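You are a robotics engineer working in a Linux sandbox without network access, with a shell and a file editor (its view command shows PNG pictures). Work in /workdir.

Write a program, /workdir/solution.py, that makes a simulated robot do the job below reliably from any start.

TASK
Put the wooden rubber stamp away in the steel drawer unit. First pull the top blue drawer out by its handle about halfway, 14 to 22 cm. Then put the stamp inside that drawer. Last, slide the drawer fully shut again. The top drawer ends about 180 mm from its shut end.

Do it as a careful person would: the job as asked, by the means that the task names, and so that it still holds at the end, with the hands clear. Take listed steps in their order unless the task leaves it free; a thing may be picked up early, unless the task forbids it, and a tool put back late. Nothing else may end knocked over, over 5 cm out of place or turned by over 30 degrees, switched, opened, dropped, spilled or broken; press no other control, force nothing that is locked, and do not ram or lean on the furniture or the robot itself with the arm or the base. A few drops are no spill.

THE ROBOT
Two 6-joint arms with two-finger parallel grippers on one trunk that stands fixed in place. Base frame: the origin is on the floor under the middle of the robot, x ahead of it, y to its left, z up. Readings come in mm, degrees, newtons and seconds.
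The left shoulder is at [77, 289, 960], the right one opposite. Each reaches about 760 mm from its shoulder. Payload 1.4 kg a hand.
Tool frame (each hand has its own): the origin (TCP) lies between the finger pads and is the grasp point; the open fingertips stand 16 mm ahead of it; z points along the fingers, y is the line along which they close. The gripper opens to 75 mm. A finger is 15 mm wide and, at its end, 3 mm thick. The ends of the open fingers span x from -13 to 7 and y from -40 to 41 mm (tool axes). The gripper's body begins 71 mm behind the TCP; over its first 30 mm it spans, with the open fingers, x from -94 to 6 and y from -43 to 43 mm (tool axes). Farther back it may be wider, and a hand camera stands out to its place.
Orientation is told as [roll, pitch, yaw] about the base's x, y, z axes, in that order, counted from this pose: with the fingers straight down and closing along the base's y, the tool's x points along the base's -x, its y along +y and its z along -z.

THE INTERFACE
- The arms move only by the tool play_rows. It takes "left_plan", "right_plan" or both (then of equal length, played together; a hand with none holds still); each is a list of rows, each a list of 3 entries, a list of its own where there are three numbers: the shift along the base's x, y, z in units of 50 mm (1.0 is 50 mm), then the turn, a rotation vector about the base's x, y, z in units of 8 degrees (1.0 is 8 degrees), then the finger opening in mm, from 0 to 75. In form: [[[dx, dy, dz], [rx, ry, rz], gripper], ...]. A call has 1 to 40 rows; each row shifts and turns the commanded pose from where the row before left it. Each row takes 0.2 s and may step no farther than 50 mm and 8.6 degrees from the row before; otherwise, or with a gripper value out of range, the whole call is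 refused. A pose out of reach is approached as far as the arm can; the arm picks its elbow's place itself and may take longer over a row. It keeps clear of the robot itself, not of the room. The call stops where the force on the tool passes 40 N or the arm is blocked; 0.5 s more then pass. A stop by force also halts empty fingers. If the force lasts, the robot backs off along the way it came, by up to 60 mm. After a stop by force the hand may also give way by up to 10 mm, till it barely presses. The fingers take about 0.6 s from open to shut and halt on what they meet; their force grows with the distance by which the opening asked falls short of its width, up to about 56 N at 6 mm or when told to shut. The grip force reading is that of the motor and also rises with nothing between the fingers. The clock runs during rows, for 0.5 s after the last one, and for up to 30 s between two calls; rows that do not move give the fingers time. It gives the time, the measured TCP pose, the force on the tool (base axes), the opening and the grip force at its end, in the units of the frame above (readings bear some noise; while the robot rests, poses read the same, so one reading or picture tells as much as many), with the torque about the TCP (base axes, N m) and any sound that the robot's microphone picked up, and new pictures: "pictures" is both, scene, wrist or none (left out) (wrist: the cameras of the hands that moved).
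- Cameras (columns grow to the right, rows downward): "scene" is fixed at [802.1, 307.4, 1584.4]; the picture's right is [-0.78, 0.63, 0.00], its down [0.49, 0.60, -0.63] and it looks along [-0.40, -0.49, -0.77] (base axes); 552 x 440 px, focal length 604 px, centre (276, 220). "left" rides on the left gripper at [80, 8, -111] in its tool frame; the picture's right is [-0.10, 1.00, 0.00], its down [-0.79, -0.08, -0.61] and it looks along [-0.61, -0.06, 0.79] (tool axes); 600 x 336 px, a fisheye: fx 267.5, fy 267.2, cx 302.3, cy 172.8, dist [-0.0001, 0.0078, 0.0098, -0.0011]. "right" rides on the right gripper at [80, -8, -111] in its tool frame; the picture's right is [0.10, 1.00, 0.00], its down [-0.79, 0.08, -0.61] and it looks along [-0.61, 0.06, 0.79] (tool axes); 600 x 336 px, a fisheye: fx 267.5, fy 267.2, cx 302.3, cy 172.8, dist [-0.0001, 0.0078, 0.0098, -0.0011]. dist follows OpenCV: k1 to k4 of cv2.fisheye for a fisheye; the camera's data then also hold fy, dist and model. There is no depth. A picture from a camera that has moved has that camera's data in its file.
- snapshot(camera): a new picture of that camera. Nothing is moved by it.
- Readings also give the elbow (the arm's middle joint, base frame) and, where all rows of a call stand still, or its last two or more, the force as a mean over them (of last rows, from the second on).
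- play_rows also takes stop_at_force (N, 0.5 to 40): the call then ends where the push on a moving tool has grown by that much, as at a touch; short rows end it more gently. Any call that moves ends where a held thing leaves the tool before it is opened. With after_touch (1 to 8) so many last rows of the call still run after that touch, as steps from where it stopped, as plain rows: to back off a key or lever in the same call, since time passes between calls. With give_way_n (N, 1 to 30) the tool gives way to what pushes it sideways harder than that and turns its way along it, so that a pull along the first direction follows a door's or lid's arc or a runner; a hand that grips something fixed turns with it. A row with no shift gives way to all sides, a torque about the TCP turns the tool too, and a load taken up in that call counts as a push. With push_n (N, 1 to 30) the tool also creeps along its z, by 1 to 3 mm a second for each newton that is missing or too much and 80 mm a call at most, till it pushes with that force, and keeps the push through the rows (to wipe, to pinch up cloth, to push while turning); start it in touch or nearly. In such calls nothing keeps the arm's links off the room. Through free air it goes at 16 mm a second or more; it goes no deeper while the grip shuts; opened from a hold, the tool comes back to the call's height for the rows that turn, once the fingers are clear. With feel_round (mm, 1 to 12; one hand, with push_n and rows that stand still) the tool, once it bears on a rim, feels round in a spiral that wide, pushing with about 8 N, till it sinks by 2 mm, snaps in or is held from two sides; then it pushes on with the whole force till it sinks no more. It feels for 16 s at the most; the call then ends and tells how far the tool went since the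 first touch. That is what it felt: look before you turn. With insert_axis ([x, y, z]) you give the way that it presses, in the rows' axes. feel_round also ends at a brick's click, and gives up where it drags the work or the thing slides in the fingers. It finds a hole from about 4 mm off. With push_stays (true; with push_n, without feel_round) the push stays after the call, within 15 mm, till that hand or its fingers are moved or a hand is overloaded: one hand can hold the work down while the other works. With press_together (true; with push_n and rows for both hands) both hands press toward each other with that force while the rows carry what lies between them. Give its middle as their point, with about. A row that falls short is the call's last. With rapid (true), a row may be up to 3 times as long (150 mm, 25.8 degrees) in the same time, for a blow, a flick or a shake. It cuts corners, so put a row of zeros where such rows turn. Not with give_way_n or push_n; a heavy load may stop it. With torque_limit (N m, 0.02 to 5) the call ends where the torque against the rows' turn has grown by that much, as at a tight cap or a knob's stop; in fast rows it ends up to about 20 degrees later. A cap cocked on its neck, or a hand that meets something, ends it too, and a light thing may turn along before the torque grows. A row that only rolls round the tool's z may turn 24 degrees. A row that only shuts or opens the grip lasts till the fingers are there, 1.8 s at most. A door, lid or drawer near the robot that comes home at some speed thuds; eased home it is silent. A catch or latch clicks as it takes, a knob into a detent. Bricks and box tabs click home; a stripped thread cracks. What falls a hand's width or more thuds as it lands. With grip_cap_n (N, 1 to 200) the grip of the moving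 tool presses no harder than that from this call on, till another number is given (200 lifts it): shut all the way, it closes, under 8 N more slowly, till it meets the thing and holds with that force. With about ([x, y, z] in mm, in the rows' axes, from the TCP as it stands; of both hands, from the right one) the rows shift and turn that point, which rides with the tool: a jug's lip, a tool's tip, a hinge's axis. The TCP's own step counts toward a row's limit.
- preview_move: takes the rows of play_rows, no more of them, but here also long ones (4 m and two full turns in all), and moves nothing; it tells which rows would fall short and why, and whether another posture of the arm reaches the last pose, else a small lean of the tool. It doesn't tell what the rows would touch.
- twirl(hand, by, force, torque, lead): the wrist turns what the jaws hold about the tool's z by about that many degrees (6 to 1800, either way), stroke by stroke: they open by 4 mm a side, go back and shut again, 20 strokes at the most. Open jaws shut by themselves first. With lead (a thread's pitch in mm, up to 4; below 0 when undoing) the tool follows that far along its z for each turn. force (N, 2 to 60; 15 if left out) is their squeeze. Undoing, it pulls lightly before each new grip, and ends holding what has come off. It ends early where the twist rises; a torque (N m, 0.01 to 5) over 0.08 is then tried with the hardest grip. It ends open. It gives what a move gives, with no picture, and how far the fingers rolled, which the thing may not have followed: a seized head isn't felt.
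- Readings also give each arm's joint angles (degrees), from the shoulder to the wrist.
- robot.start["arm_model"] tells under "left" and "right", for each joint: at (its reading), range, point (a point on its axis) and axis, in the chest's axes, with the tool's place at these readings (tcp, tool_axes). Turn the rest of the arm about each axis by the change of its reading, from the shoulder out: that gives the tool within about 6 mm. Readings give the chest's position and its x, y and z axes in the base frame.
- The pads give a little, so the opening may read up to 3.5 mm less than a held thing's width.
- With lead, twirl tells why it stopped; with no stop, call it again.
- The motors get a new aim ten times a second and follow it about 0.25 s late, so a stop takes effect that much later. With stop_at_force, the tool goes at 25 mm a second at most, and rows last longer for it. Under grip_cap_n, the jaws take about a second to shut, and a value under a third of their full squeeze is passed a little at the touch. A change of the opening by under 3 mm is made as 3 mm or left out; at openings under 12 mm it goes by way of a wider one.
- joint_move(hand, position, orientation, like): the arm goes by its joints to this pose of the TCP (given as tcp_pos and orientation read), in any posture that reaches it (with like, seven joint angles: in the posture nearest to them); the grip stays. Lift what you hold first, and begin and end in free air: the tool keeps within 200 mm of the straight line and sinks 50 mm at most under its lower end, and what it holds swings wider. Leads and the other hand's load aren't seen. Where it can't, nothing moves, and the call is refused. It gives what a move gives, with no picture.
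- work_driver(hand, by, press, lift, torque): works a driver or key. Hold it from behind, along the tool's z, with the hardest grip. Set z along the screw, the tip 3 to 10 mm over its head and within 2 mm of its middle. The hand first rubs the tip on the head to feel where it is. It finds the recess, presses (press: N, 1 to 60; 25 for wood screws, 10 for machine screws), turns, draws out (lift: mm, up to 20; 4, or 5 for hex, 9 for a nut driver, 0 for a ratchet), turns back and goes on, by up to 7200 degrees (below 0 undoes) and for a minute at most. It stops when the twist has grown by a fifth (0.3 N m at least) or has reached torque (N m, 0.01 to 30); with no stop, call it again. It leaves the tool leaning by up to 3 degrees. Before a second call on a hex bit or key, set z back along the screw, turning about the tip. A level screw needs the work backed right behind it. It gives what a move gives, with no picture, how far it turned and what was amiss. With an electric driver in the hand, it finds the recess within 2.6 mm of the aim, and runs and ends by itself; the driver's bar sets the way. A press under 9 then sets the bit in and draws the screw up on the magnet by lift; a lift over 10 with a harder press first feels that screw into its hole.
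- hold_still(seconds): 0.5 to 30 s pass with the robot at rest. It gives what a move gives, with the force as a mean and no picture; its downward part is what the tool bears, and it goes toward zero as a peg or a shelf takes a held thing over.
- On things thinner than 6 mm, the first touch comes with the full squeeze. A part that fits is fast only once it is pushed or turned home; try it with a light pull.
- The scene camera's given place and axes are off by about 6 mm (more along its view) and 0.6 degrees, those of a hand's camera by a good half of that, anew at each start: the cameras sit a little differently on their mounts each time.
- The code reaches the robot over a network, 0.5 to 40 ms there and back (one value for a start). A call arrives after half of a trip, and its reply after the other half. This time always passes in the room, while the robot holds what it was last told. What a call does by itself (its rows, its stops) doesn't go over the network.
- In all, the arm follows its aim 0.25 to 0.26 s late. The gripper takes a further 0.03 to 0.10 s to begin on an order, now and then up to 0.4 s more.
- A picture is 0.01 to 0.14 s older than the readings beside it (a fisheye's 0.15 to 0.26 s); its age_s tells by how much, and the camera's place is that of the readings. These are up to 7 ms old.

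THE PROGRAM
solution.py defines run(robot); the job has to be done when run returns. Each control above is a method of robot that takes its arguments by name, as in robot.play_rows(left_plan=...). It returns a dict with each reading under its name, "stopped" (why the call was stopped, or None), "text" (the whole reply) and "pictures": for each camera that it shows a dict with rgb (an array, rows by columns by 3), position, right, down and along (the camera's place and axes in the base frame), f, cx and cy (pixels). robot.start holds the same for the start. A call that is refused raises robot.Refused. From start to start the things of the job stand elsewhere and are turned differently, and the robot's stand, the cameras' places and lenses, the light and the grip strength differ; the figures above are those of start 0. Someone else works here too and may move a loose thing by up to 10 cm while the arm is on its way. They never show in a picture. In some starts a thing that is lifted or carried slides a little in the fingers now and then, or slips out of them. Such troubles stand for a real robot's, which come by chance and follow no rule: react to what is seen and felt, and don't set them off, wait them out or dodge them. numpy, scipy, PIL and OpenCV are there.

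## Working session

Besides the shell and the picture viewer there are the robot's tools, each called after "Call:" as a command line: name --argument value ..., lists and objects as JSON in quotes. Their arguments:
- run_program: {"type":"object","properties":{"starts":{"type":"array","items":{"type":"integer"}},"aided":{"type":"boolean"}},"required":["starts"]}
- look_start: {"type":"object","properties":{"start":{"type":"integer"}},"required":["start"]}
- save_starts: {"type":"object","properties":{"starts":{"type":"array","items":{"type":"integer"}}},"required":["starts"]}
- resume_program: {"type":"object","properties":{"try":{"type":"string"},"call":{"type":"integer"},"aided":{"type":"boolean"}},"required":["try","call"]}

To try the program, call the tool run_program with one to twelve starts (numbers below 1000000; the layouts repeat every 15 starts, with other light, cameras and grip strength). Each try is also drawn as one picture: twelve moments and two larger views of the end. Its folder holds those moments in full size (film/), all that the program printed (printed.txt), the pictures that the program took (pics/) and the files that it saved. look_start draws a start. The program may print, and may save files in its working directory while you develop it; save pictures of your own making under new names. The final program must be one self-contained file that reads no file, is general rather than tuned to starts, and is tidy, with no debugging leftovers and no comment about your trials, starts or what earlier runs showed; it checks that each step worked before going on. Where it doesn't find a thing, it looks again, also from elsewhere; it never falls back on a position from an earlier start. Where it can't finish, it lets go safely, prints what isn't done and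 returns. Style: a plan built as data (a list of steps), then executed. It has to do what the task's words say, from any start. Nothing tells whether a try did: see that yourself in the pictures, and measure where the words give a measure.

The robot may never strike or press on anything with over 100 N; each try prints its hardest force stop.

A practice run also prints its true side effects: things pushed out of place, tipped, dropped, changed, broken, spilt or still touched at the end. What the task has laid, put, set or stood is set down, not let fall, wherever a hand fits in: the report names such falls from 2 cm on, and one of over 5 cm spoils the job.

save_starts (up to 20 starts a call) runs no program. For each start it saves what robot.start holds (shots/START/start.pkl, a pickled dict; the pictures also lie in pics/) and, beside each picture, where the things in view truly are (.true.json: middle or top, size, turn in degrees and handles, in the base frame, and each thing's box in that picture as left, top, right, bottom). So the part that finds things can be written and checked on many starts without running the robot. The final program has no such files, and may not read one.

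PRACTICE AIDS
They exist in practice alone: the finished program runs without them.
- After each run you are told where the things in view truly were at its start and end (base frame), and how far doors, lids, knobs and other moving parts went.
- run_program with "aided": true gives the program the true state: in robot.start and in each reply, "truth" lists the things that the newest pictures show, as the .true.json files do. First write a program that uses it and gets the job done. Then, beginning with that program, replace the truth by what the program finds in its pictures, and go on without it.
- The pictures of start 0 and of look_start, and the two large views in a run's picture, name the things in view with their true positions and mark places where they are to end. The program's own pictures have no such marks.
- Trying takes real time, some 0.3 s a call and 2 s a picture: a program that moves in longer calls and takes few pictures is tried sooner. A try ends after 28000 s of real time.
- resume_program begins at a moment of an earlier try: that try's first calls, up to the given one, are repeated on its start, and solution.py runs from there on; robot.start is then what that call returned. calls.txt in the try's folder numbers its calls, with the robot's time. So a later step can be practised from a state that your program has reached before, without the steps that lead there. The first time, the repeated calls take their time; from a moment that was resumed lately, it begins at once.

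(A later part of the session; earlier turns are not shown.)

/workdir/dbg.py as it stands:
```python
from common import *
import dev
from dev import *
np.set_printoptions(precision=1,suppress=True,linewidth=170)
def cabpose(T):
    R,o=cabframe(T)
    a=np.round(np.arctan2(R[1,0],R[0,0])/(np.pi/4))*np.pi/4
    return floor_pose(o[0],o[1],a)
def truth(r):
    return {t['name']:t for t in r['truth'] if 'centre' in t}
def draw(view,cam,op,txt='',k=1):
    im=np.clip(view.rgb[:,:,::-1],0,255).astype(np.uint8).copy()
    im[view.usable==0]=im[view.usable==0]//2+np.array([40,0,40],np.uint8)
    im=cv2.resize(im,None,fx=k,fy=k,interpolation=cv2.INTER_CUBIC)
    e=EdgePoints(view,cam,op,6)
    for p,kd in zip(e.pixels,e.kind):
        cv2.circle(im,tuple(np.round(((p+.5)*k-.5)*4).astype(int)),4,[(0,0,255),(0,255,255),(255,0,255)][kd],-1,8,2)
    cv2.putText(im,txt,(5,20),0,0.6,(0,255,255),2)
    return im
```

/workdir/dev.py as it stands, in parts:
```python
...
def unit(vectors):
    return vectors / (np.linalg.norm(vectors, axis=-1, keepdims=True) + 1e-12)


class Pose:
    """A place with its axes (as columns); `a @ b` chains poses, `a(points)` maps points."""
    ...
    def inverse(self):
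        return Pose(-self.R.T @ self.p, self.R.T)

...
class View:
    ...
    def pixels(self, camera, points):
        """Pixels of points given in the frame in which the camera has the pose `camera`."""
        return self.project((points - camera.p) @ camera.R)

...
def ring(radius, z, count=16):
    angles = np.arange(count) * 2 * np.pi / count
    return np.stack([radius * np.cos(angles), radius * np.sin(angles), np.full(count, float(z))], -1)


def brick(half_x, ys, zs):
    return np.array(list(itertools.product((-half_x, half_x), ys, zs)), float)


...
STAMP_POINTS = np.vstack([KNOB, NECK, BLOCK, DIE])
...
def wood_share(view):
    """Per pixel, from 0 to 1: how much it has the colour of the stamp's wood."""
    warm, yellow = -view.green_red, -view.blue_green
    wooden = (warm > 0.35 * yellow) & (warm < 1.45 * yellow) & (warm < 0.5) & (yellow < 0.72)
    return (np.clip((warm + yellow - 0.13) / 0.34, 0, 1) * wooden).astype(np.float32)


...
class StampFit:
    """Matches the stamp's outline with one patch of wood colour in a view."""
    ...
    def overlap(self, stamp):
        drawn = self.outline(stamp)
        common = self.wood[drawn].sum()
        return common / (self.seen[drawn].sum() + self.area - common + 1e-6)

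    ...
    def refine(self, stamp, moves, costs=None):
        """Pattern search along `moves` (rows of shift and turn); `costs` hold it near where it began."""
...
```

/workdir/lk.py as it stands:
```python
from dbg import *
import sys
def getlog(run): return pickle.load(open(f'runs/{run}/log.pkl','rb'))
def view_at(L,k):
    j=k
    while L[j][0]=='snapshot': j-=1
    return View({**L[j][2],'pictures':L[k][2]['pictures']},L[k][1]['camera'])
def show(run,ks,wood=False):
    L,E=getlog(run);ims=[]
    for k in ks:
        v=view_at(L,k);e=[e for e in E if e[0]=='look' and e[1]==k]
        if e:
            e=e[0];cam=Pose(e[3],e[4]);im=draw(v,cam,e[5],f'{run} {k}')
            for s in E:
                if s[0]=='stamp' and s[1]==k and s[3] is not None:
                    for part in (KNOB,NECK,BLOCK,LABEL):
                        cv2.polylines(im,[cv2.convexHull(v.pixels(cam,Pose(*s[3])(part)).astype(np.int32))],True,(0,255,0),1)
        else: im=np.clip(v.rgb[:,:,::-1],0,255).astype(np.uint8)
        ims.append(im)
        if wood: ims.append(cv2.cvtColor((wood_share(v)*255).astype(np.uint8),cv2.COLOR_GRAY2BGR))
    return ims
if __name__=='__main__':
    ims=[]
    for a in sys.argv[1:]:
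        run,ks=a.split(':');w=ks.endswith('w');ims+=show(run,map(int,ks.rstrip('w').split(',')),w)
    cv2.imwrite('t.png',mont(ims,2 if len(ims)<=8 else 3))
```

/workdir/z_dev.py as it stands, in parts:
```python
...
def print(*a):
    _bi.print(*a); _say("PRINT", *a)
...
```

```bash
cd /workdir && for s in 15; do echo "== $s"; awk '/FAULT/{p=1} /plan_push/{p=0} p' runs/028_start$s/trace.txt | grep -v -E "route" | cut -c1-190 | head -95; done
```

```text
== 15
  FAULT topple
39 r t72.3 at [-145.3 -109.6  838.5] lag [  3.    2.1 -11.8] 1.7d F [-1.9 -4.5 -2. ] w 27.0 op 183.0  
41 r t76.5 at [-149.  -112.   845.6] lag [-0.7 -0.3  3.3] 0.7d F [ 4.3 13.3 -0.9] w 0.0 op 183.0  
42 r t77.2 at [-148.8 -112.   846.5] lag [-0.4 -0.3  4.2] 0.7d F [ 3.6  7.8 -0.7] w 0.0 op 183.0  
  LOOK 43 True n64 s0.87 m0.92 op 176.3 true 183.0 shift [-6.6  4.8  1.4] twist [2.1 0.9 2.3] 0.8s
PRINT put the stamp in the drawer: the stamp slipped from the fingers
44 r t78.8 at [-150.  -112.5  846.7] lag [-0.8 -0.8  1.5] 0.2d F [-1.4 -4.4  1. ] w 0.0 op 183.0  
45 r t79.5 at [-149.4 -111.2  855.5] lag [ 0.6  1.3 -4.5] 0.4d F [ 1.9  5.9 -2.1] w 0.0 op 183.0  
46 r t80.2 at [-149.5 -111.3  855.6] lag [ 0.5  1.2 -4.4] 0.4d F [ 1.8  3.7 -2. ] w 0.0 op 183.0  
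  LOOK 47 True n65 s0.87 m0.94 op 176.3 true 183.0 shift [-6.   5.7  0.9] twist [2.  1.  2.2] 0.5s
  STAMP right (array([-158.4, -182.3,  760.3]), 'on its side', False, 0.76, 0.98) true [-169.7 -186.7  761. ] 0.4s
  plan_view ['right', (array([ 45.4,   0. , 840. ]), 'z', [0.0, 0.0, -1.0], 'x', [-1.0, 0.0, 0.0])] 0.0s
48 r t83.7 at [ 43.5   1.2 836.7] lag [-1.9  1.2 -3.3] 1.1d F [-0.1 -2.1 -0.9] w 0.0 op 183.0  
49 r t84.4 at [ 43.6   1.2 836.8] lag [-1.8  1.2 -3.2] 1.1d F [-0.4 -3.2 -0.4] w 0.0 op 183.0  
  LOOK 50 True n88 s0.84 m0.85 op 186.7 true 183.0 shift [-14.8   2.4   7.3] twist [2.5 0.9 3.4] 0.8s
  STAMP scene (array([-164. , -177.9,  761.2]), 'on its side', False, 0.87, 1.0) true [-169.7 -186.7  761. ] 0.4s
  plan_pick ['right', ('z', [-0.24, -0.6, -0.77], 'x', [0.29, 0.71, -0.64])] 0.1s
52 r t90.5 at [-159.  -154.1  823.7] lag [2.6 1.7 4.4] 0.6d F [4.2 8.9 2.2] w 0.0 op 183.0  
53 r t91.9 at [-160.8 -156.   824.4] lag [ 0.8 -0.2  5.1] 0.5d F [3.1 6.8 0.8] w 66.5 op 183.0  
54 r t92.6 at [-160.8 -156.   824.4] lag [ 0.8 -0.2  5.1] 0.5d F [2.8 6.4 0. ] w 66.5 op 183.0  
  LOOK 55 True n48 s0.77 m0.00 op 186.7 true 183.0 shift [-11.8   7.8  -0.2] twist [4.8 0.2 4.3] 0.7s
  STAMP right (array([ -87.1, -140.4,  762.9]), 'on its side', False, 0.62, 0.99) true [ -89.8 -142.1  761. ] 0.3s
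56 r t95.0 at [-156.1 -147.9  847.5] lag [  1.7   2.7 -12.5] 1.3d F [ 0.3  0.7 -2.5] w 66.5 op 183.0  
  plan_pick ['right', ('z', [-0.15, -0.48, -0.87], 'x', [0.26, 0.83, -0.5])] 0.1s
57 r t96.7 at [ -92.4 -127.5  821.9] lag [-2.6 -0.7 -7.3] 0.3d F [-3.3 -6.9 -1.1] w 66.5 op 183.0  
58 r t97.5 at [ -92.3 -127.4  821.8] lag [-2.6 -0.6 -7.4] 0.4d F [-2.6 -5.4 -0.8] w 66.5 op 183.0  
  LOOK 59 True n52 s0.78 m0.74 op 186.7 true 183.0 shift [-11.4   6.   -2.3] twist [4.  0.9 2.9] 0.4s
  STAMP right (array([ -84.9, -145.3,  758.9]), 'on its side', False, 0.63, 1.0) true [ -89.8 -142.1  761. ] 0.4s
60 r t100.0 at [ -95.2 -152.2  787.5] lag [-1.9 -1.6  4.5] 0.8d F [ 3.7 12.6  1.6] w 66.5 op 183.0  
61 r t100.7 at [ -95.3 -152.3  787.8] lag [-2.  -1.7  4.8] 0.8d F [1.9 7.3 1.4] w 66.5 op 183.0  
  LOOK 62 True n46 s0.76 m0.86 op 186.7 true 183.0 shift [-11.    5.1  -2.9] twist [3.3 0.9 3. ] 0.4s
  STAMP right None true [ -89.8 -142.1  761. ] 0.0s
63 r t103.1 at [ -94.7 -149.7  846.6] lag [  0.1   3.5 -13.4] 1.3d F [-0.1  1.5 -2.7] w 66.5 op 183.0  
  STAMP scene (array([ -83.9, -131.7,  761.4]), 'on its side', False, 0.88, 1.0) true [ -89.8 -142.1  761. ] 0.6s
  plan_pick ['right', ('z', [-0.21, -0.46, -0.87], 'x', [0.36, 0.79, -0.5])] 0.1s
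65 r t105.4 at [ -85.2 -118.8  820. ] lag [-0.2  1.5 -7.7] 1.0d F [-2.6 -6.1 -0.8] w 66.5 op 183.0  
66 r t106.1 at [ -85.2 -118.8  819.8] lag [-0.2  1.5 -7.9] 1.1d F [-2.  -4.4  0.2] w 66.5 op 183.0  
  LOOK 67 True n48 s0.77 m0.70 op 186.7 true 183.0 shift [-9.1  5.9 -2.2] twist [3.7 0.9 2.8] 0.4s
  STAMP right (array([ -82.2, -143.5,  759.5]), 'on its side', False, 0.62, 1.0) true [ -89.8 -142.1  761. ] 0.4s
68 r t108.7 at [ -93.3 -151.1  790.2] lag [-1.2 -1.4  5.8] 0.7d F [2.3 8.3 0.8] w 66.5 op 183.0  
69 r t109.4 at [ -93.3 -151.3  790.4] lag [-1.2 -1.5  6. ] 0.7d F [ 1.6  7.5 -0.2] w 66.5 op 183.0  
  LOOK 70 True n41 s0.73 m0.79 op 186.7 true 183.0 shift [-8.6  6.3 -2.5] twist [3.5 1.1 2.7] 0.4s
  STAMP right None true [ -89.8 -142.1  761. ] 0.3s
71 r t112.1 at [ -93.  -148.8  846.3] lag [ -0.2   2.1 -13.7] 1.2d F [ 0.3 -1.4 -1.9] w 66.5 op 183.0  
  STAMP scene (array([ -83.6, -132.2,  761.4]), 'on its side', False, 0.87, 1.0) true [ -89.8 -142.1  761. ] 0.6s
  plan_pick ['right', ('z', [-0.2, -0.46, -0.87], 'x', [0.34, 0.8, -0.5])] 0.1s
73 r t114.5 at [ -84.2 -118.   820.1] lag [ 0.7  2.5 -7.6] 1.4d F [-1.7 -6.1 -1.6] w 66.5 op 183.0  
74 r t115.2 at [ -84.2 -118.   819.9] lag [ 0.7  2.5 -7.8] 1.4d F [-1.  -6.1 -0.1] w 66.5 op 183.0  
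  LOOK 75 True n46 s0.75 m0.75 op 186.7 true 183.0 shift [-6.8  6.3 -2.1] twist [3.6 1.  2.9] 0.4s
  STAMP right (array([ -82.8, -144. ,  758.3]), 'on its side', False, 0.63, 1.0) true [ -89.8 -142.1  761. ] 0.4s
76 r t117.7 at [ -94.1 -155.1  790.4] lag [-0.3 -2.3  5.4] 0.8d F [2.4 8.7 0.7] w 66.5 op 183.0  
77 r t118.4 at [ -93.3 -152.1  789.9] lag [-0.3 -1.5 -5.3] 0.5d F [-2.3 -8.8 -1.9] w 66.5 op 183.0  
78 r t119.1 at [ -93.1 -152.1  789.6] lag [-0.1 -1.5 -5.6] 0.5d F [-1.7 -5.  -1.1] w 66.5 op 183.0  
  LOOK 79 True n41 s0.73 m0.88 op 186.7 true 183.0 shift [-8.4  6.1 -3.8] twist [3.3 0.9 3.2] 0.4s
  STAMP right None true [ -89.8 -142.1  761. ] 0.0s
80 r t121.5 at [ -95.2 -149.9  848. ] lag [ -0.5   2.3 -12. ] 0.9d F [ 1.6  7.3 -2.6] w 66.5 op 183.0  
  STAMP scene (array([ -84.2, -131.7,  761.2]), 'on its side', False, 0.88, 1.0) true [ -89.8 -142.1  761. ] 0.6s
  plan_pick ['right', ('z', [-0.2, -0.46, -0.87], 'x', [0.34, 0.8, -0.5])] 0.1s
82 r t123.8 at [ -85.1 -119.2  819. ] lag [ 0.4  0.8 -8.5] 0.9d F [-1.3 -7.5 -0.4] w 66.5 op 183.0  
83 r t124.5 at [ -85.2 -119.2  818.9] lag [ 0.3  0.9 -8.6] 0.9d F [-2.  -6.8 -0.5] w 66.5 op 183.0  
  LOOK 84 True n47 s0.76 m0.74 op 186.7 true 183.0 shift [-6.6  6.4 -2.4] twist [3.5 1.  2.9] 0.5s
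  STAMP right (array([ -82.4, -142.7,  759.5]), 'on its side', False, 0.63, 1.0) true [ -89.8 -142.1  761. ] 0.4s
85 r t127.1 at [ -92.2 -149.9  788. ] lag [-0.5 -0.8  4.4] 0.8d F [ 2.9 12.   0. ] w 66.5 op 183.0  
86 r t127.8 at [ -92.2 -149.9  788.2] lag [-0.5 -0.8  4.6] 0.8d F [2.2 6.6 1.5] w 66.5 op 183.0  
  LOOK 87 True n39 s0.71 m0.83 op 186.7 true 183.0 shift [-8.2  6.1 -2.6] twist [3.3 1.  3.2] 0.4s
  STAMP right None true [ -89.8 -142.1  761. ] 0.0s
88 r t130.2 at [ -93.  -146.7  845.1] lag [  0.9   3.5 -14.9] 1.4d F [ 0.4  0.4 -2.4] w 66.5 op 183.0  
PRINT put the stamp in the drawer: the stamp couldn't be gripped
89 r t131.3 at [ -93.  -147.   844.2] lag [-0.  -0.3 -0.9] 0.0d F [-0.2 -1.6  0.1] w 66.5 op 183.0  
90 r t132.0 at [ -91.8 -145.2  851.6] lag [ 1.1  1.8 -8.4] 0.6d F [-0.4 -0.4 -1. ] w 66.5 op 183.0  
91 r t132.7 at [ -92.2 -145.1  851.4] lag [ 0.8  1.9 -8.6] 0.6d F [ 1.1  3.  -2.3] w 66.5 op 183.0  
  LOOK 92 True n60 s0.83 m0.81 op 186.7 true 183.0 shift [-6.5  6.6 -2. ] twist [3.4 1.  2.8] 0.4s
  STAMP right (array([ -81.7, -141.4,  757.9]), 'on its side', False, 0.69, 0.99) true [ -89.8 -142.1  761. ] 0.4s
  plan_view ['right', (array([ 68. ,  98.5, 840. ]), 'z', [0.0, 0.0, -1.0], 'x', [0.17, 0.98, 0.0])] 0.0s
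93 r t136.4 at [ 66.8  97.9 837.5] lag [-1.1 -0.6 -2.5] 0.6d F [-0.5 -0.3 -1.5] w 66.5 op 183.0  
94 r t137.2 at [ 66.8  97.9 837.5] lag [-1.1 -0.6 -2.5] 0.5d F [-0.4 -2.4  0.2] w 66.5 op 183.0  
  LOOK 95 True n56 s0.67 m0.68 op 181.7 true 183.0 shift [-15.7   6.8   1.3] twist [2.6 1.3 2.9] 0.8s
  STAMP scene (array([ -84.7, -130.8,  760.4]), 'on its side', False, 0.88, 1.0) true [ -89.8 -142.1  761. ] 0.6s
  plan_pick ['right', ('z', [-0.2, -0.46, -0.87], 'x', [0.34, 0.8, -0.5])] 0.1s
97 r t141.5 at [ -84.4 -116.9  827.9] lag [1.6 2.2 1.2] 0.6d F [ 3.3 10.6  0. ] w 66.5 op 183.0  
98 r t142.2 at [ -84.4 -117.   828.2] lag [1.5 2.1 1.5] 0.6d F [1.2 6.1 0.4] w 66.5 op 183.0  
  LOOK 99 True n48 s0.76 m0.77 op 181.7 true 183.0 shift [-5.4  4.8 -2.1] twist [3.3 1.5 2.2] 0.7s
  STAMP right (array([ -82.1, -141.7,  758.9]), 'on its side', False, 0.62, 1.0) true [ -89.8 -142.1  761. ] 0.3s
100 r t144.9 at [ -89.8 -151.4  793.1] lag [ 1.5 -1.4  3.5] 0.5d F [3.1 7.7 0.9] w 66.5 op 183.0  
101 r t145.7 at [ -89.8 -151.4  793.2] lag [ 1.5 -1.4  3.6] 0.5d F [2.6 6.8 0. ] w 66.5 op 183.0  
  LOOK 102 True n41 s0.72 m0.82 op 181.7 true 183.0 shift [-7.2  4.1 -3.2] twist [3.3 1.3 2.5] 0.4s
  STAMP right None true [ -89.8 -142.1  761. ] 0.0s
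103 r t148.0 at [ -91.1 -149.9  847.2] lag [  0.6   2.1 -12.8] 1.4d F [ 0.9  5.1 -2.9] w 66.5 op 183.0  
  STAMP scene (array([ -83.9, -132.5,  761.2]), 'on its side', False, 0.87, 1.0) true [ -89.8 -142.1  761. ] 0.6s
  plan_pick ['right', ('z', [0.12, -0.5, -0.86], 'x', [0.03, 0.87, -0.5])] 0.1s
105 r t150.6 at [-109.9 -116.3  818.8] lag [ 0.6  1.1 -8.1] 1.0d F [-3.1 -9.   0.1] w 66.5 op 183.0  
106 r t151.3 at [-109.9 -116.2  818.6] lag [ 0.6  1.3 -8.3] 1.0d F [-2.5 -6.3  0. ] w 66.5 op 183.0  
  LOOK 107 True n78 s0.89 m0.90 op 181.7 true 183.0 shift [-6.8  1.2 -4.2] twist [2.2 0.6 2.8] 0.7s
  STAMP right (array([ -78.1, -142.4,  759.5]), 'on its side', False, 0.71, 1.0) true [ -89.8 -142.1  761. ] 0.3s
108 r t154.1 at [-103.4 -145.9  787.2] lag [-3.1 -1.   4.2] 0.7d F [ 5.3 13.6  1.3] w 66.5 op 183.0  
```

```bash
cd /workdir && for s in 22; do echo "== $s"; awk '/FAULT/{p=1} /plan_push/{p=0} p' runs/028_start$s/trace.txt | grep -v -E "route" | cut -c1-190 | tail -n +12; done
```

```text
== 22
  plan_view ['right', (array([ 34.5,  98.5, 840. ]), 'z', [0.0, 0.0, -1.0], 'x', [-0.17, 0.98, 0.0])] 0.0s
50 r t88.5 at [ 32.5 100.1 836.3] lag [-2.   1.7 -3.7] 0.5d F [-1.3 -0.3 -0.4] w 0.0 op 182.2  
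51 r t89.3 at [ 32.8 100.1 836.3] lag [-1.8  1.6 -3.7] 0.4d F [ 0.  -4.4 -0.2] w 0.0 op 182.2  
  LOOK 52 True n69 s0.70 m0.83 op 185.7 true 182.2 shift [5.3 1.1 4.6] twist [-1.2 -0.7 -2.6] 1.4s
  STAMP scene (array([-82.1,  40.1, 760.7]), 'on its side', False, 0.86, 1.0) true [-72.8  27.6 761. ] 0.4s
  plan_pick ['right', ('z', [0.0, 0.0, -1.0], 'x', [-0.7, 0.72, 0.0])] 0.2s
54 r t93.7 at [-55.4  22.8 841.1] lag [ 2.4 -0.8  2.2] 0.8d F [ 3.3  6.5 -0.3] w 0.0 op 182.2  
55 r t95.0 at [-55.7  22.6 841.2] lag [ 2.  -1.   2.3] 0.8d F [2.2 3.8 0.8] w 65.8 op 182.2  
56 r t95.8 at [-55.7  22.6 841.2] lag [ 2.  -1.   2.3] 0.8d F [1.8 3.3 0.5] w 65.8 op 182.2  
  LOOK 57 True n39 s0.60 m0.80 op 185.7 true 182.2 shift [ 7.2 -1.1  3.3] twist [-1.1 -0.8 -2. ] 1.2s
  STAMP right (array([-77.4,  35.3, 759.1]), 'on its side', False, 0.8, 1.0) true [-72.8  27.6 761. ] 0.6s
58 r t99.3 at [-53.4  19.1 799.9] lag [-0.2 -3.2  6.9] 1.3d F [-0.7  0.6  2. ] w 65.8 op 182.2  
59 r t100.0 at [-53.4  19.3 799.8] lag [-0.2 -3.   6.8] 1.3d F [-0.4 -0.1  1.8] w 65.8 op 182.2  
  LOOK 60 True n35 s0.59 m0.86 op 185.7 true 182.2 shift [ 7.3 -1.5  2.4] twist [-1.2 -0.9 -1.8] 0.5s
  STAMP right (array([-75.9,  35. , 759.8]), 'on its side', False, 0.77, 1.0) true [-72.8  27.6 761. ] 0.6s
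61 r t102.7 at [-51.4  19.2 764.5] lag [-0.8 -4.3  9.3] 1.0d F [-0.3 -0.3  3.2] w 65.8 op 182.2  
62 r t103.4 at [-51.4  19.2 764.5] lag [-0.8 -4.3  9.3] 1.0d F [-0.4 -0.   4.3] w 65.8 op 182.2  
  LOOK 63 True n32 s0.59 m0.89 op 185.7 true 182.2 shift [ 8.  -1.6  1.6] twist [-1.3 -1.  -1.6] 0.4s
  FOLLOW [-74.2  34.  758.4] ov 0.76 in tool [-3.9  0.4  5. ] tilt 87.0 true [-72.8  27.6 761. ] 0.0s
64 r t105.5 at [-49.7  20.9 763.7] lag [ 0.3 -2.6  9.3] 0.6d F [-0.   0.3  3.5] w 29.4 op 182.2  
65 r t107.2 at [-48.5  23.6 796.9] lag [ 2.2  4.  -8.3] 1.5d F [ 1.2  3.5 -2.2] w 29.4 op 182.2  
66 r t107.9 at [-48.4  23.4 797.1] lag [ 2.3  3.8 -8.1] 1.4d F [-0.4  0.3 -1.8] w 29.4 op 182.2  
  LOOK 67 True n44 s0.66 m0.91 op 185.7 true 182.2 shift [ 8.  -2.   0.7] twist [-1.2 -0.9 -1.6] 0.7s
  FOLLOW [-72.3  41.9 790.8] ov 0.73 in tool [-1.4  2.3  5.2] tilt 87.3 true [-70.   36.1 794. ] 0.1s
  plan_set_down [(array([ 50.1,  49.7, 567. ]), 'z', [0.0, 0.01, -1.0], 'x', [0.01, 1.0, 0.01]), 1.4, 1.4] 0.0s
  plan_carry 30 0.0s
68 r t111.3 at [ 48.7  51.  790. ] lag [-1.4  1.3 -6. ] 0.8d F [-0.1  1.2 -1.2] w 29.4 op 182.2  
69 r t112.1 at [ 48.7  51.  790.2] lag [-1.5  1.2 -5.8] 0.7d F [-0.2 -2.9 -1.2] w 29.4 op 182.2  
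  LOOK 70 True n79 s0.87 m0.93 op 185.7 true 182.2 shift [ 2.6 -1.   3.5] twist [-1.1 -0.9 -1.9] 1.1s
  FOLLOW [ 28.9  76.3 787.1] ov 0.74 in tool [-1.9  1.6  5.8] tilt 88.3 true [ 38.9  71.4 788. ] 0.0s
71 r t115.6 at [ 51.1  50.2 714.4] lag [-0.8 -4.9  4.5] 0.9d F [-0.6  0.3  0.4] w 29.4 op 182.2  
72 r t116.3 at [ 51.2  50.2 714.4] lag [-0.7 -4.8  4.5] 0.9d F [-0.6  1.3  1.1] w 29.4 op 182.2  
  LOOK 73 True n87 s0.97 m0.96 op 185.7 true 182.2 shift [ 2.9 -0.3  5.6] twist [-1.  -1.  -2.2] 0.8s
  FOLLOW [ 37.2  75.3 710.7] ov 0.74 in tool [-1.9  1.6  5.8] tilt 87.9 true [ 45.3  70.7 710. ] 0.0s
74 r t119.1 at [ 50.4  49.5 647.2] lag [-1.  -0.9  3.4] 0.6d F [0.  3.5 2.7] w 29.4 op 182.2  
75 r t119.8 at [ 50.4  49.5 647.2] lag [-1.  -0.9  3.4] 0.6d F [1.1 4.  2.1] w 29.4 op 182.2  
  LOOK 76 True n20 s0.87 m0.77 op 185.7 true 182.2 shift [ 0.5 -0.3  4.8] twist [-1.  -0.9 -2.2] 0.6s
  FOLLOW [ 33.8  74.  639.1] ov 0.71 in tool [-1.8  1.9  6.3] tilt 87.4 true [ 45.3  69.3 640. ] 0.0s
77 r t122.3 at [ 49.9  46.7 591.2] lag [-1.3 -1.3  3.5] 0.1d F [0.1 4.1 2.9] w 29.4 op 182.2  
78 r t123.0 at [ 50.2  47.8 585.2] lag [-1.1 -0.2  3.4] 0.1d F [-0.3  5.8  3.5] w 29.4 op 182.2  
79 r t124.1 at [ 50.4  46.  582. ] lag [-0.8 -1.9  4.2] 0.2d F [-0.5  3.7  3.4] w 29.4 op 182.2  
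80 r t125.3 at [ 49.8  46.7 577.4] lag [-1.4 -1.2  3.6] 0.1d F [-0.7  4.5  3.8] w 29.4 op 182.2  
81 r t126.4 at [ 50.1  47.3 573.8] lag [-1.1 -0.7  4. ] 0.1d F [-0.2  4.   2.6] w 29.4 op 182.2  
82 r t127.6 at [ 50.3  44.6 570.9] lag [-0.9 -3.4  5.1] 0.5d F [0.1 4.  4. ] w 29.4 op 182.2  
83 r t128.7 at [ 50.2  44.1 570.5] lag [-1.  -3.8  8.7] 0.3d F [-0.3  4.5  5.5] w 29.4 op 182.2  
84 r t129.4 at [ 50.   44.2 571. ] lag [-0.2  0.1  0.5] 0.1d F [0.1 0.6 0.2] w 29.4 op 182.2  
85 r t135.2 at [ 49.6  44.5 571. ] lag [-0.6  0.3  0.5] 0.1d F [-0.6 -1.   0.3] w 42.3 op 182.2  
86 r t139.1 at [ 49.2  48.2 797. ] lag [-0.4  3.7 -8. ] 1.2d F [-0.2  0.1 -3. ] w 42.3 op 182.2  
87 r t139.9 at [ 49.3  48.1 796.8] lag [-0.2  3.6 -8.2] 1.2d F [-0.8 -1.  -1.3] w 42.3 op 182.2  
  LOOK 88 True n94 s0.96 m0.98 op 185.7 true 182.2 shift [4.  2.8 5.9] twist [-0.9 -0.7 -2.3] 0.8s
  STAMP right (array([ 35.6, 109.1, 584.4]), 'standing', True, 0.9, 1.0) true [ 33.9 104.7 584. ] 0.2s
```

```bash
cd /workdir && OMP_NUM_THREADS=1 python lk.py 028_start15:59,62w 028_start22:60,63w; ls runs/028_start15/film; sed -n 48,58p runs/028_start15/calls.txt | cut -c1-200
```

```text
00_0s.png
01_27s.png
02_65s.png
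03_85s.png
04_103s.png
05_137s.png
06_158s.png
07_197s.png
08_230s.png
09_272s.png
10_326s.png
11_348s.png
48 83.7 s play_rows
49 84.4 s play_rows
50 84.4 s snapshot
51 85.2 s snapshot
52 90.5 s play_rows
53 91.9 s play_rows
54 92.6 s play_rows
55 92.6 s snapshot
56 95.0 s play_rows
57 96.7 s play_rows
58 97.5 s play_rows
```

View /workdir/t.png

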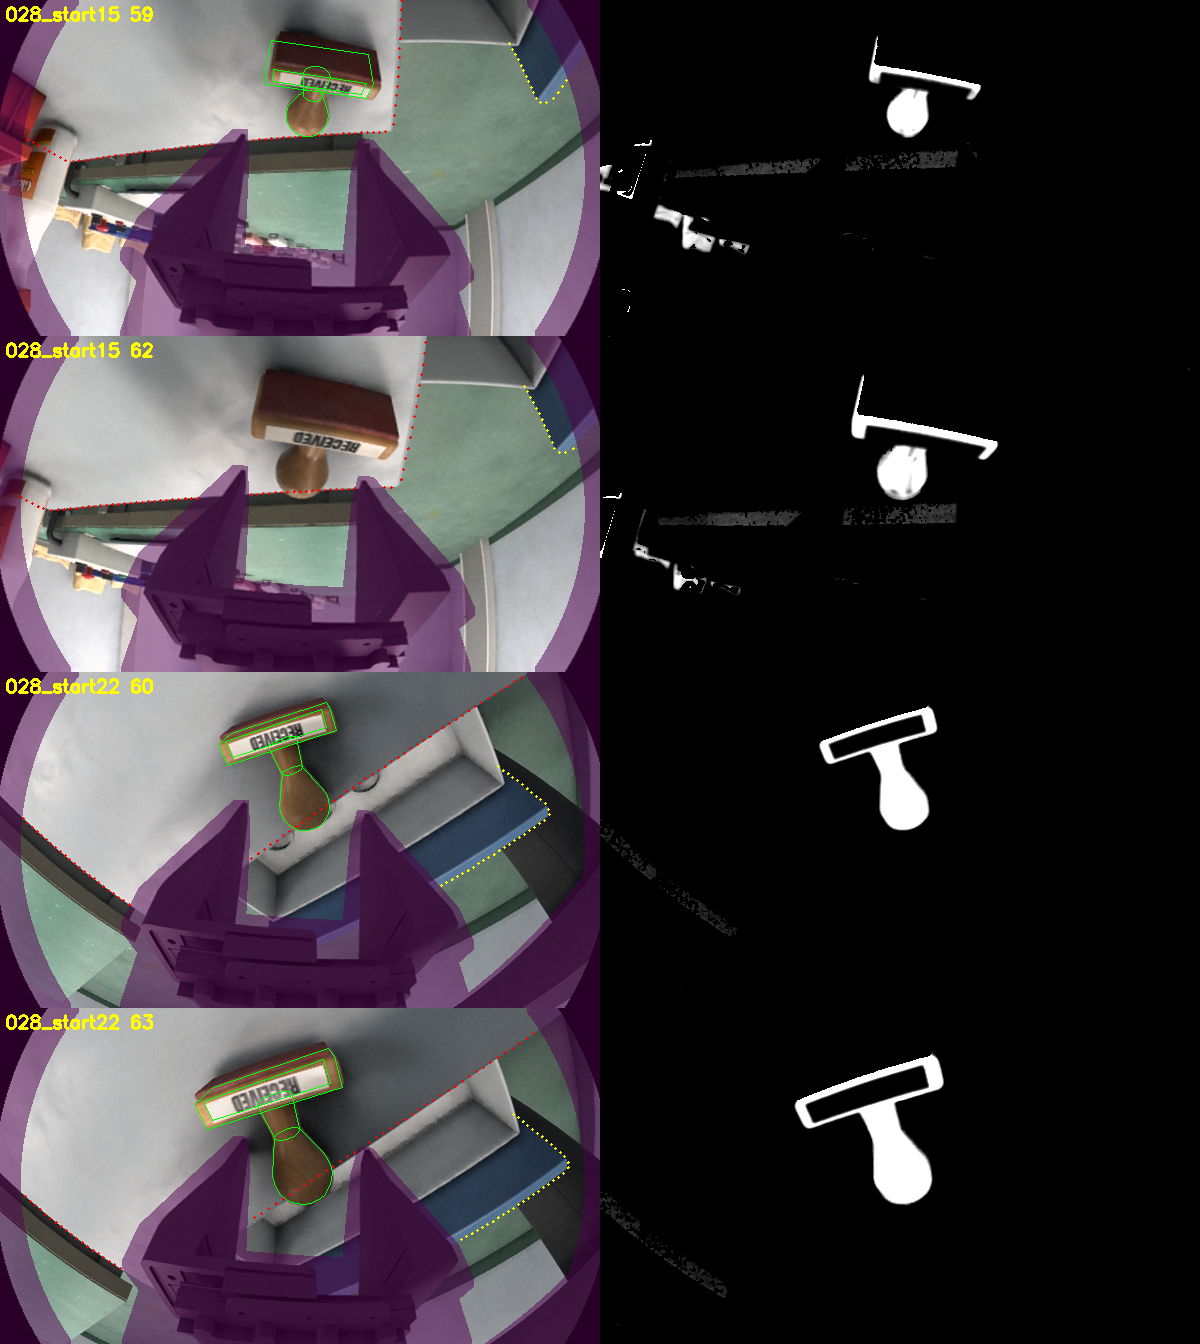

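View /workdir/runs/028_start15/film.png

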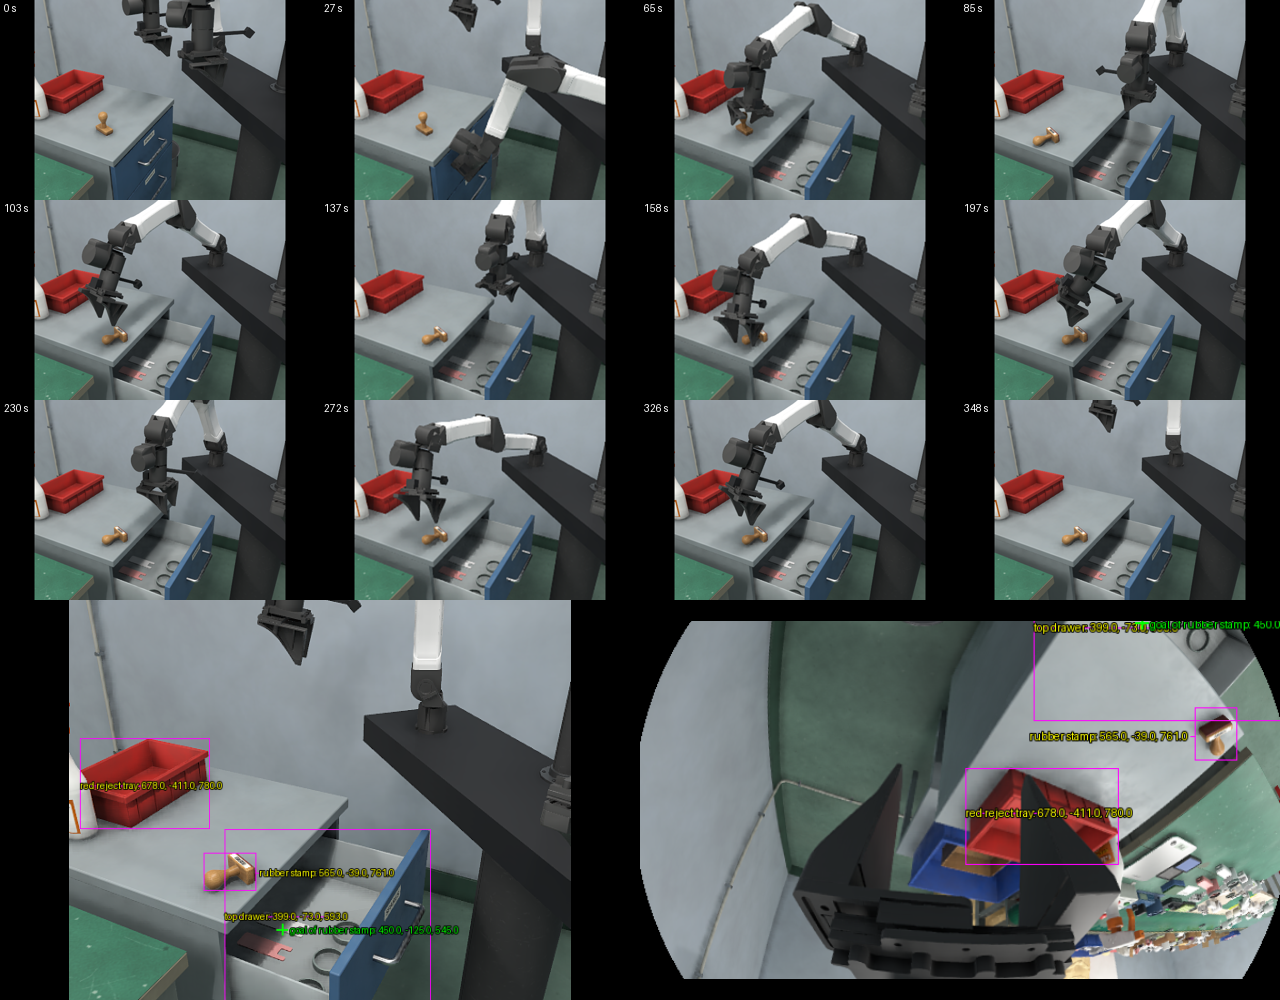

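```bash
cd /workdir && cat > q42.py <<'E'
from lk import *
import sys,glob,os
from scipy.optimize import minimize
np.set_printoptions(precision=2,suppress=True,linewidth=200)
S=[]
for d in sorted(glob.glob('runs/028*')+glob.glob('runs/027_start6')+glob.glob('runs/026*')):
    run=os.path.basename(d);L,E=getlog(run);looks={e[1]:e for e in E if e[0]=='look'};n={}
    for s in E:
        if s[0]=='stamp' and s[2]!='scene' and s[3] is not None and s[1] in looks:
            P=Pose(*s[3]);e=looks[s[1]];cam=Pose(e[3],e[4]);loc=P.inverse()(cam.p)
            key=(P.R[2,2]>.8,*np.round(unit(loc)*2).astype(int))
            if np.linalg.norm(loc)>220 or key in n or (key[0] and '026' not in run): continue
            n[key]=1;v=view_at(L,s[1])
            wood,near=wood_share(v),np.zeros(v.usable.shape,np.uint8)
            cv2.fillConvexPoly(near,cv2.convexHull(v.pixels(cam,P(STAMP_POINTS)).astype(np.int32)),1)
            patch=(wood>.5)*v.usable*cv2.dilate(near,np.ones((25,25),np.uint8))
            S.append([run,s[1],StampFit(v,cam,wood,patch,v.usable),P,loc,key[0]])
print(len(S),sum(s[5] for s in S))
def setp(x):
    dev.BLOCK=brick(x[0],(-x[1],x[1]),(x[2],x[3]));dev.LABEL=brick(x[4],(x[1],),(x[5],x[6]));dev.DIE=brick(x[7],(-x[8],x[8]),(-62,x[2]));dev.NECK=np.vstack([ring(x[9],x[3]),ring(6.5,-25)])
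def refit():
    for s in S:
        g,c=s[3],s[2].camera;moves=np.block([[2*np.eye(3),np.zeros((3,3))],[np.zeros((3,3)),.05*g.R.T]])
        s[3],_=s[2].refine(g,moves,(.001,.001,.003,.002,.002,.001))
def ov(): return np.array([s[2].overlap(s[3]) for s in S])
x=np.array([31,13.5,-57,-44,26.5,-57,-47,29,12,8.5]);setp(x);refit();o0=ov();st=np.array([s[5] for s in S])
for it in range(5):
    best=ov().mean()
    for size in (1,.5):
      for i in range(len(x)):
        for sg in (1,-1):
            while True:
                y=x.copy();y[i]+=sg*size;setp(y);m=ov().mean()
                if m>best+1e-4: best,x=m,y
                else: break
    setp(x);refit();o=ov();print(x,o[st].mean().round(3),o[~st].mean().round(3),'was',o0[st].mean().round(3),o0[~st].mean().round(3),flush=True)
for s,a,b in zip(S,o0,o):
    if not s[5] or b<.85: print(s[0],s[1],s[4].round(),round(a,2),round(b,2))
E
OMP_NUM_THREADS=1 timeout 560 python q42.py
```

```text
39 22
[ 31.   13.5 -57.  -44.5  26.5 -55.  -46.   29.   10.5   9.5] 0.932 0.838 was 0.935 0.796
[ 31.   13.5 -57.  -44.5  26.5 -55.  -46.   29.   10.5   9.5] 0.932 0.839 was 0.935 0.796
[ 31.   13.5 -57.  -44.5  26.5 -55.  -46.   29.   10.5   9.5] 0.932 0.839 was 0.935 0.796
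[ 31.   13.5 -57.  -44.5  26.5 -55.  -46.   29.   10.5   9.5] 0.932 0.839 was 0.935 0.796
[ 31.   13.5 -57.  -44.5  26.5 -55.  -46.   29.   10.5   9.5] 0.932 0.839 was 0.935 0.796
027_start6 51 [-54. 194.  13.] 0.75 0.8
027_start6 59 [  2. 186.  64.] 0.9 0.89
027_start6 75 [ 18. 197.  45.] 0.87 0.87
027_start6 107 [ 73. -96. 161.] 0.89 0.89
027_start6 121 [-45. 138. 134.] 0.89 0.88
028_start15 55 [ -57.   97. -125.] 0.7 0.82
028_start15 59 [ -19.  123. -162.] 0.63 0.79
028_start15 92 [ -13.  160. -140.] 0.68 0.82
028_start15 107 [ 104. -117. -137.] 0.72 0.72
028_start15 119 [-75. 158. -91.] 0.88 0.9
028_start15 140 [ -72.  -94. -163.] 0.68 0.66
028_start15 172 [  62.  143. -144.] 0.7 0.82
028_start15 258 [  97.  -86. -170.] 0.63 0.72
028_start22 57 [ 24. 194. -73.] 0.81 0.84
028_start28 53 [ -53. -144.   72.] 0.95 0.95
028_start28 61 [ 66. -77. 169.] 0.93 0.94
028_start28 67 [ 57. -33. 124.] 0.94 0.94
```

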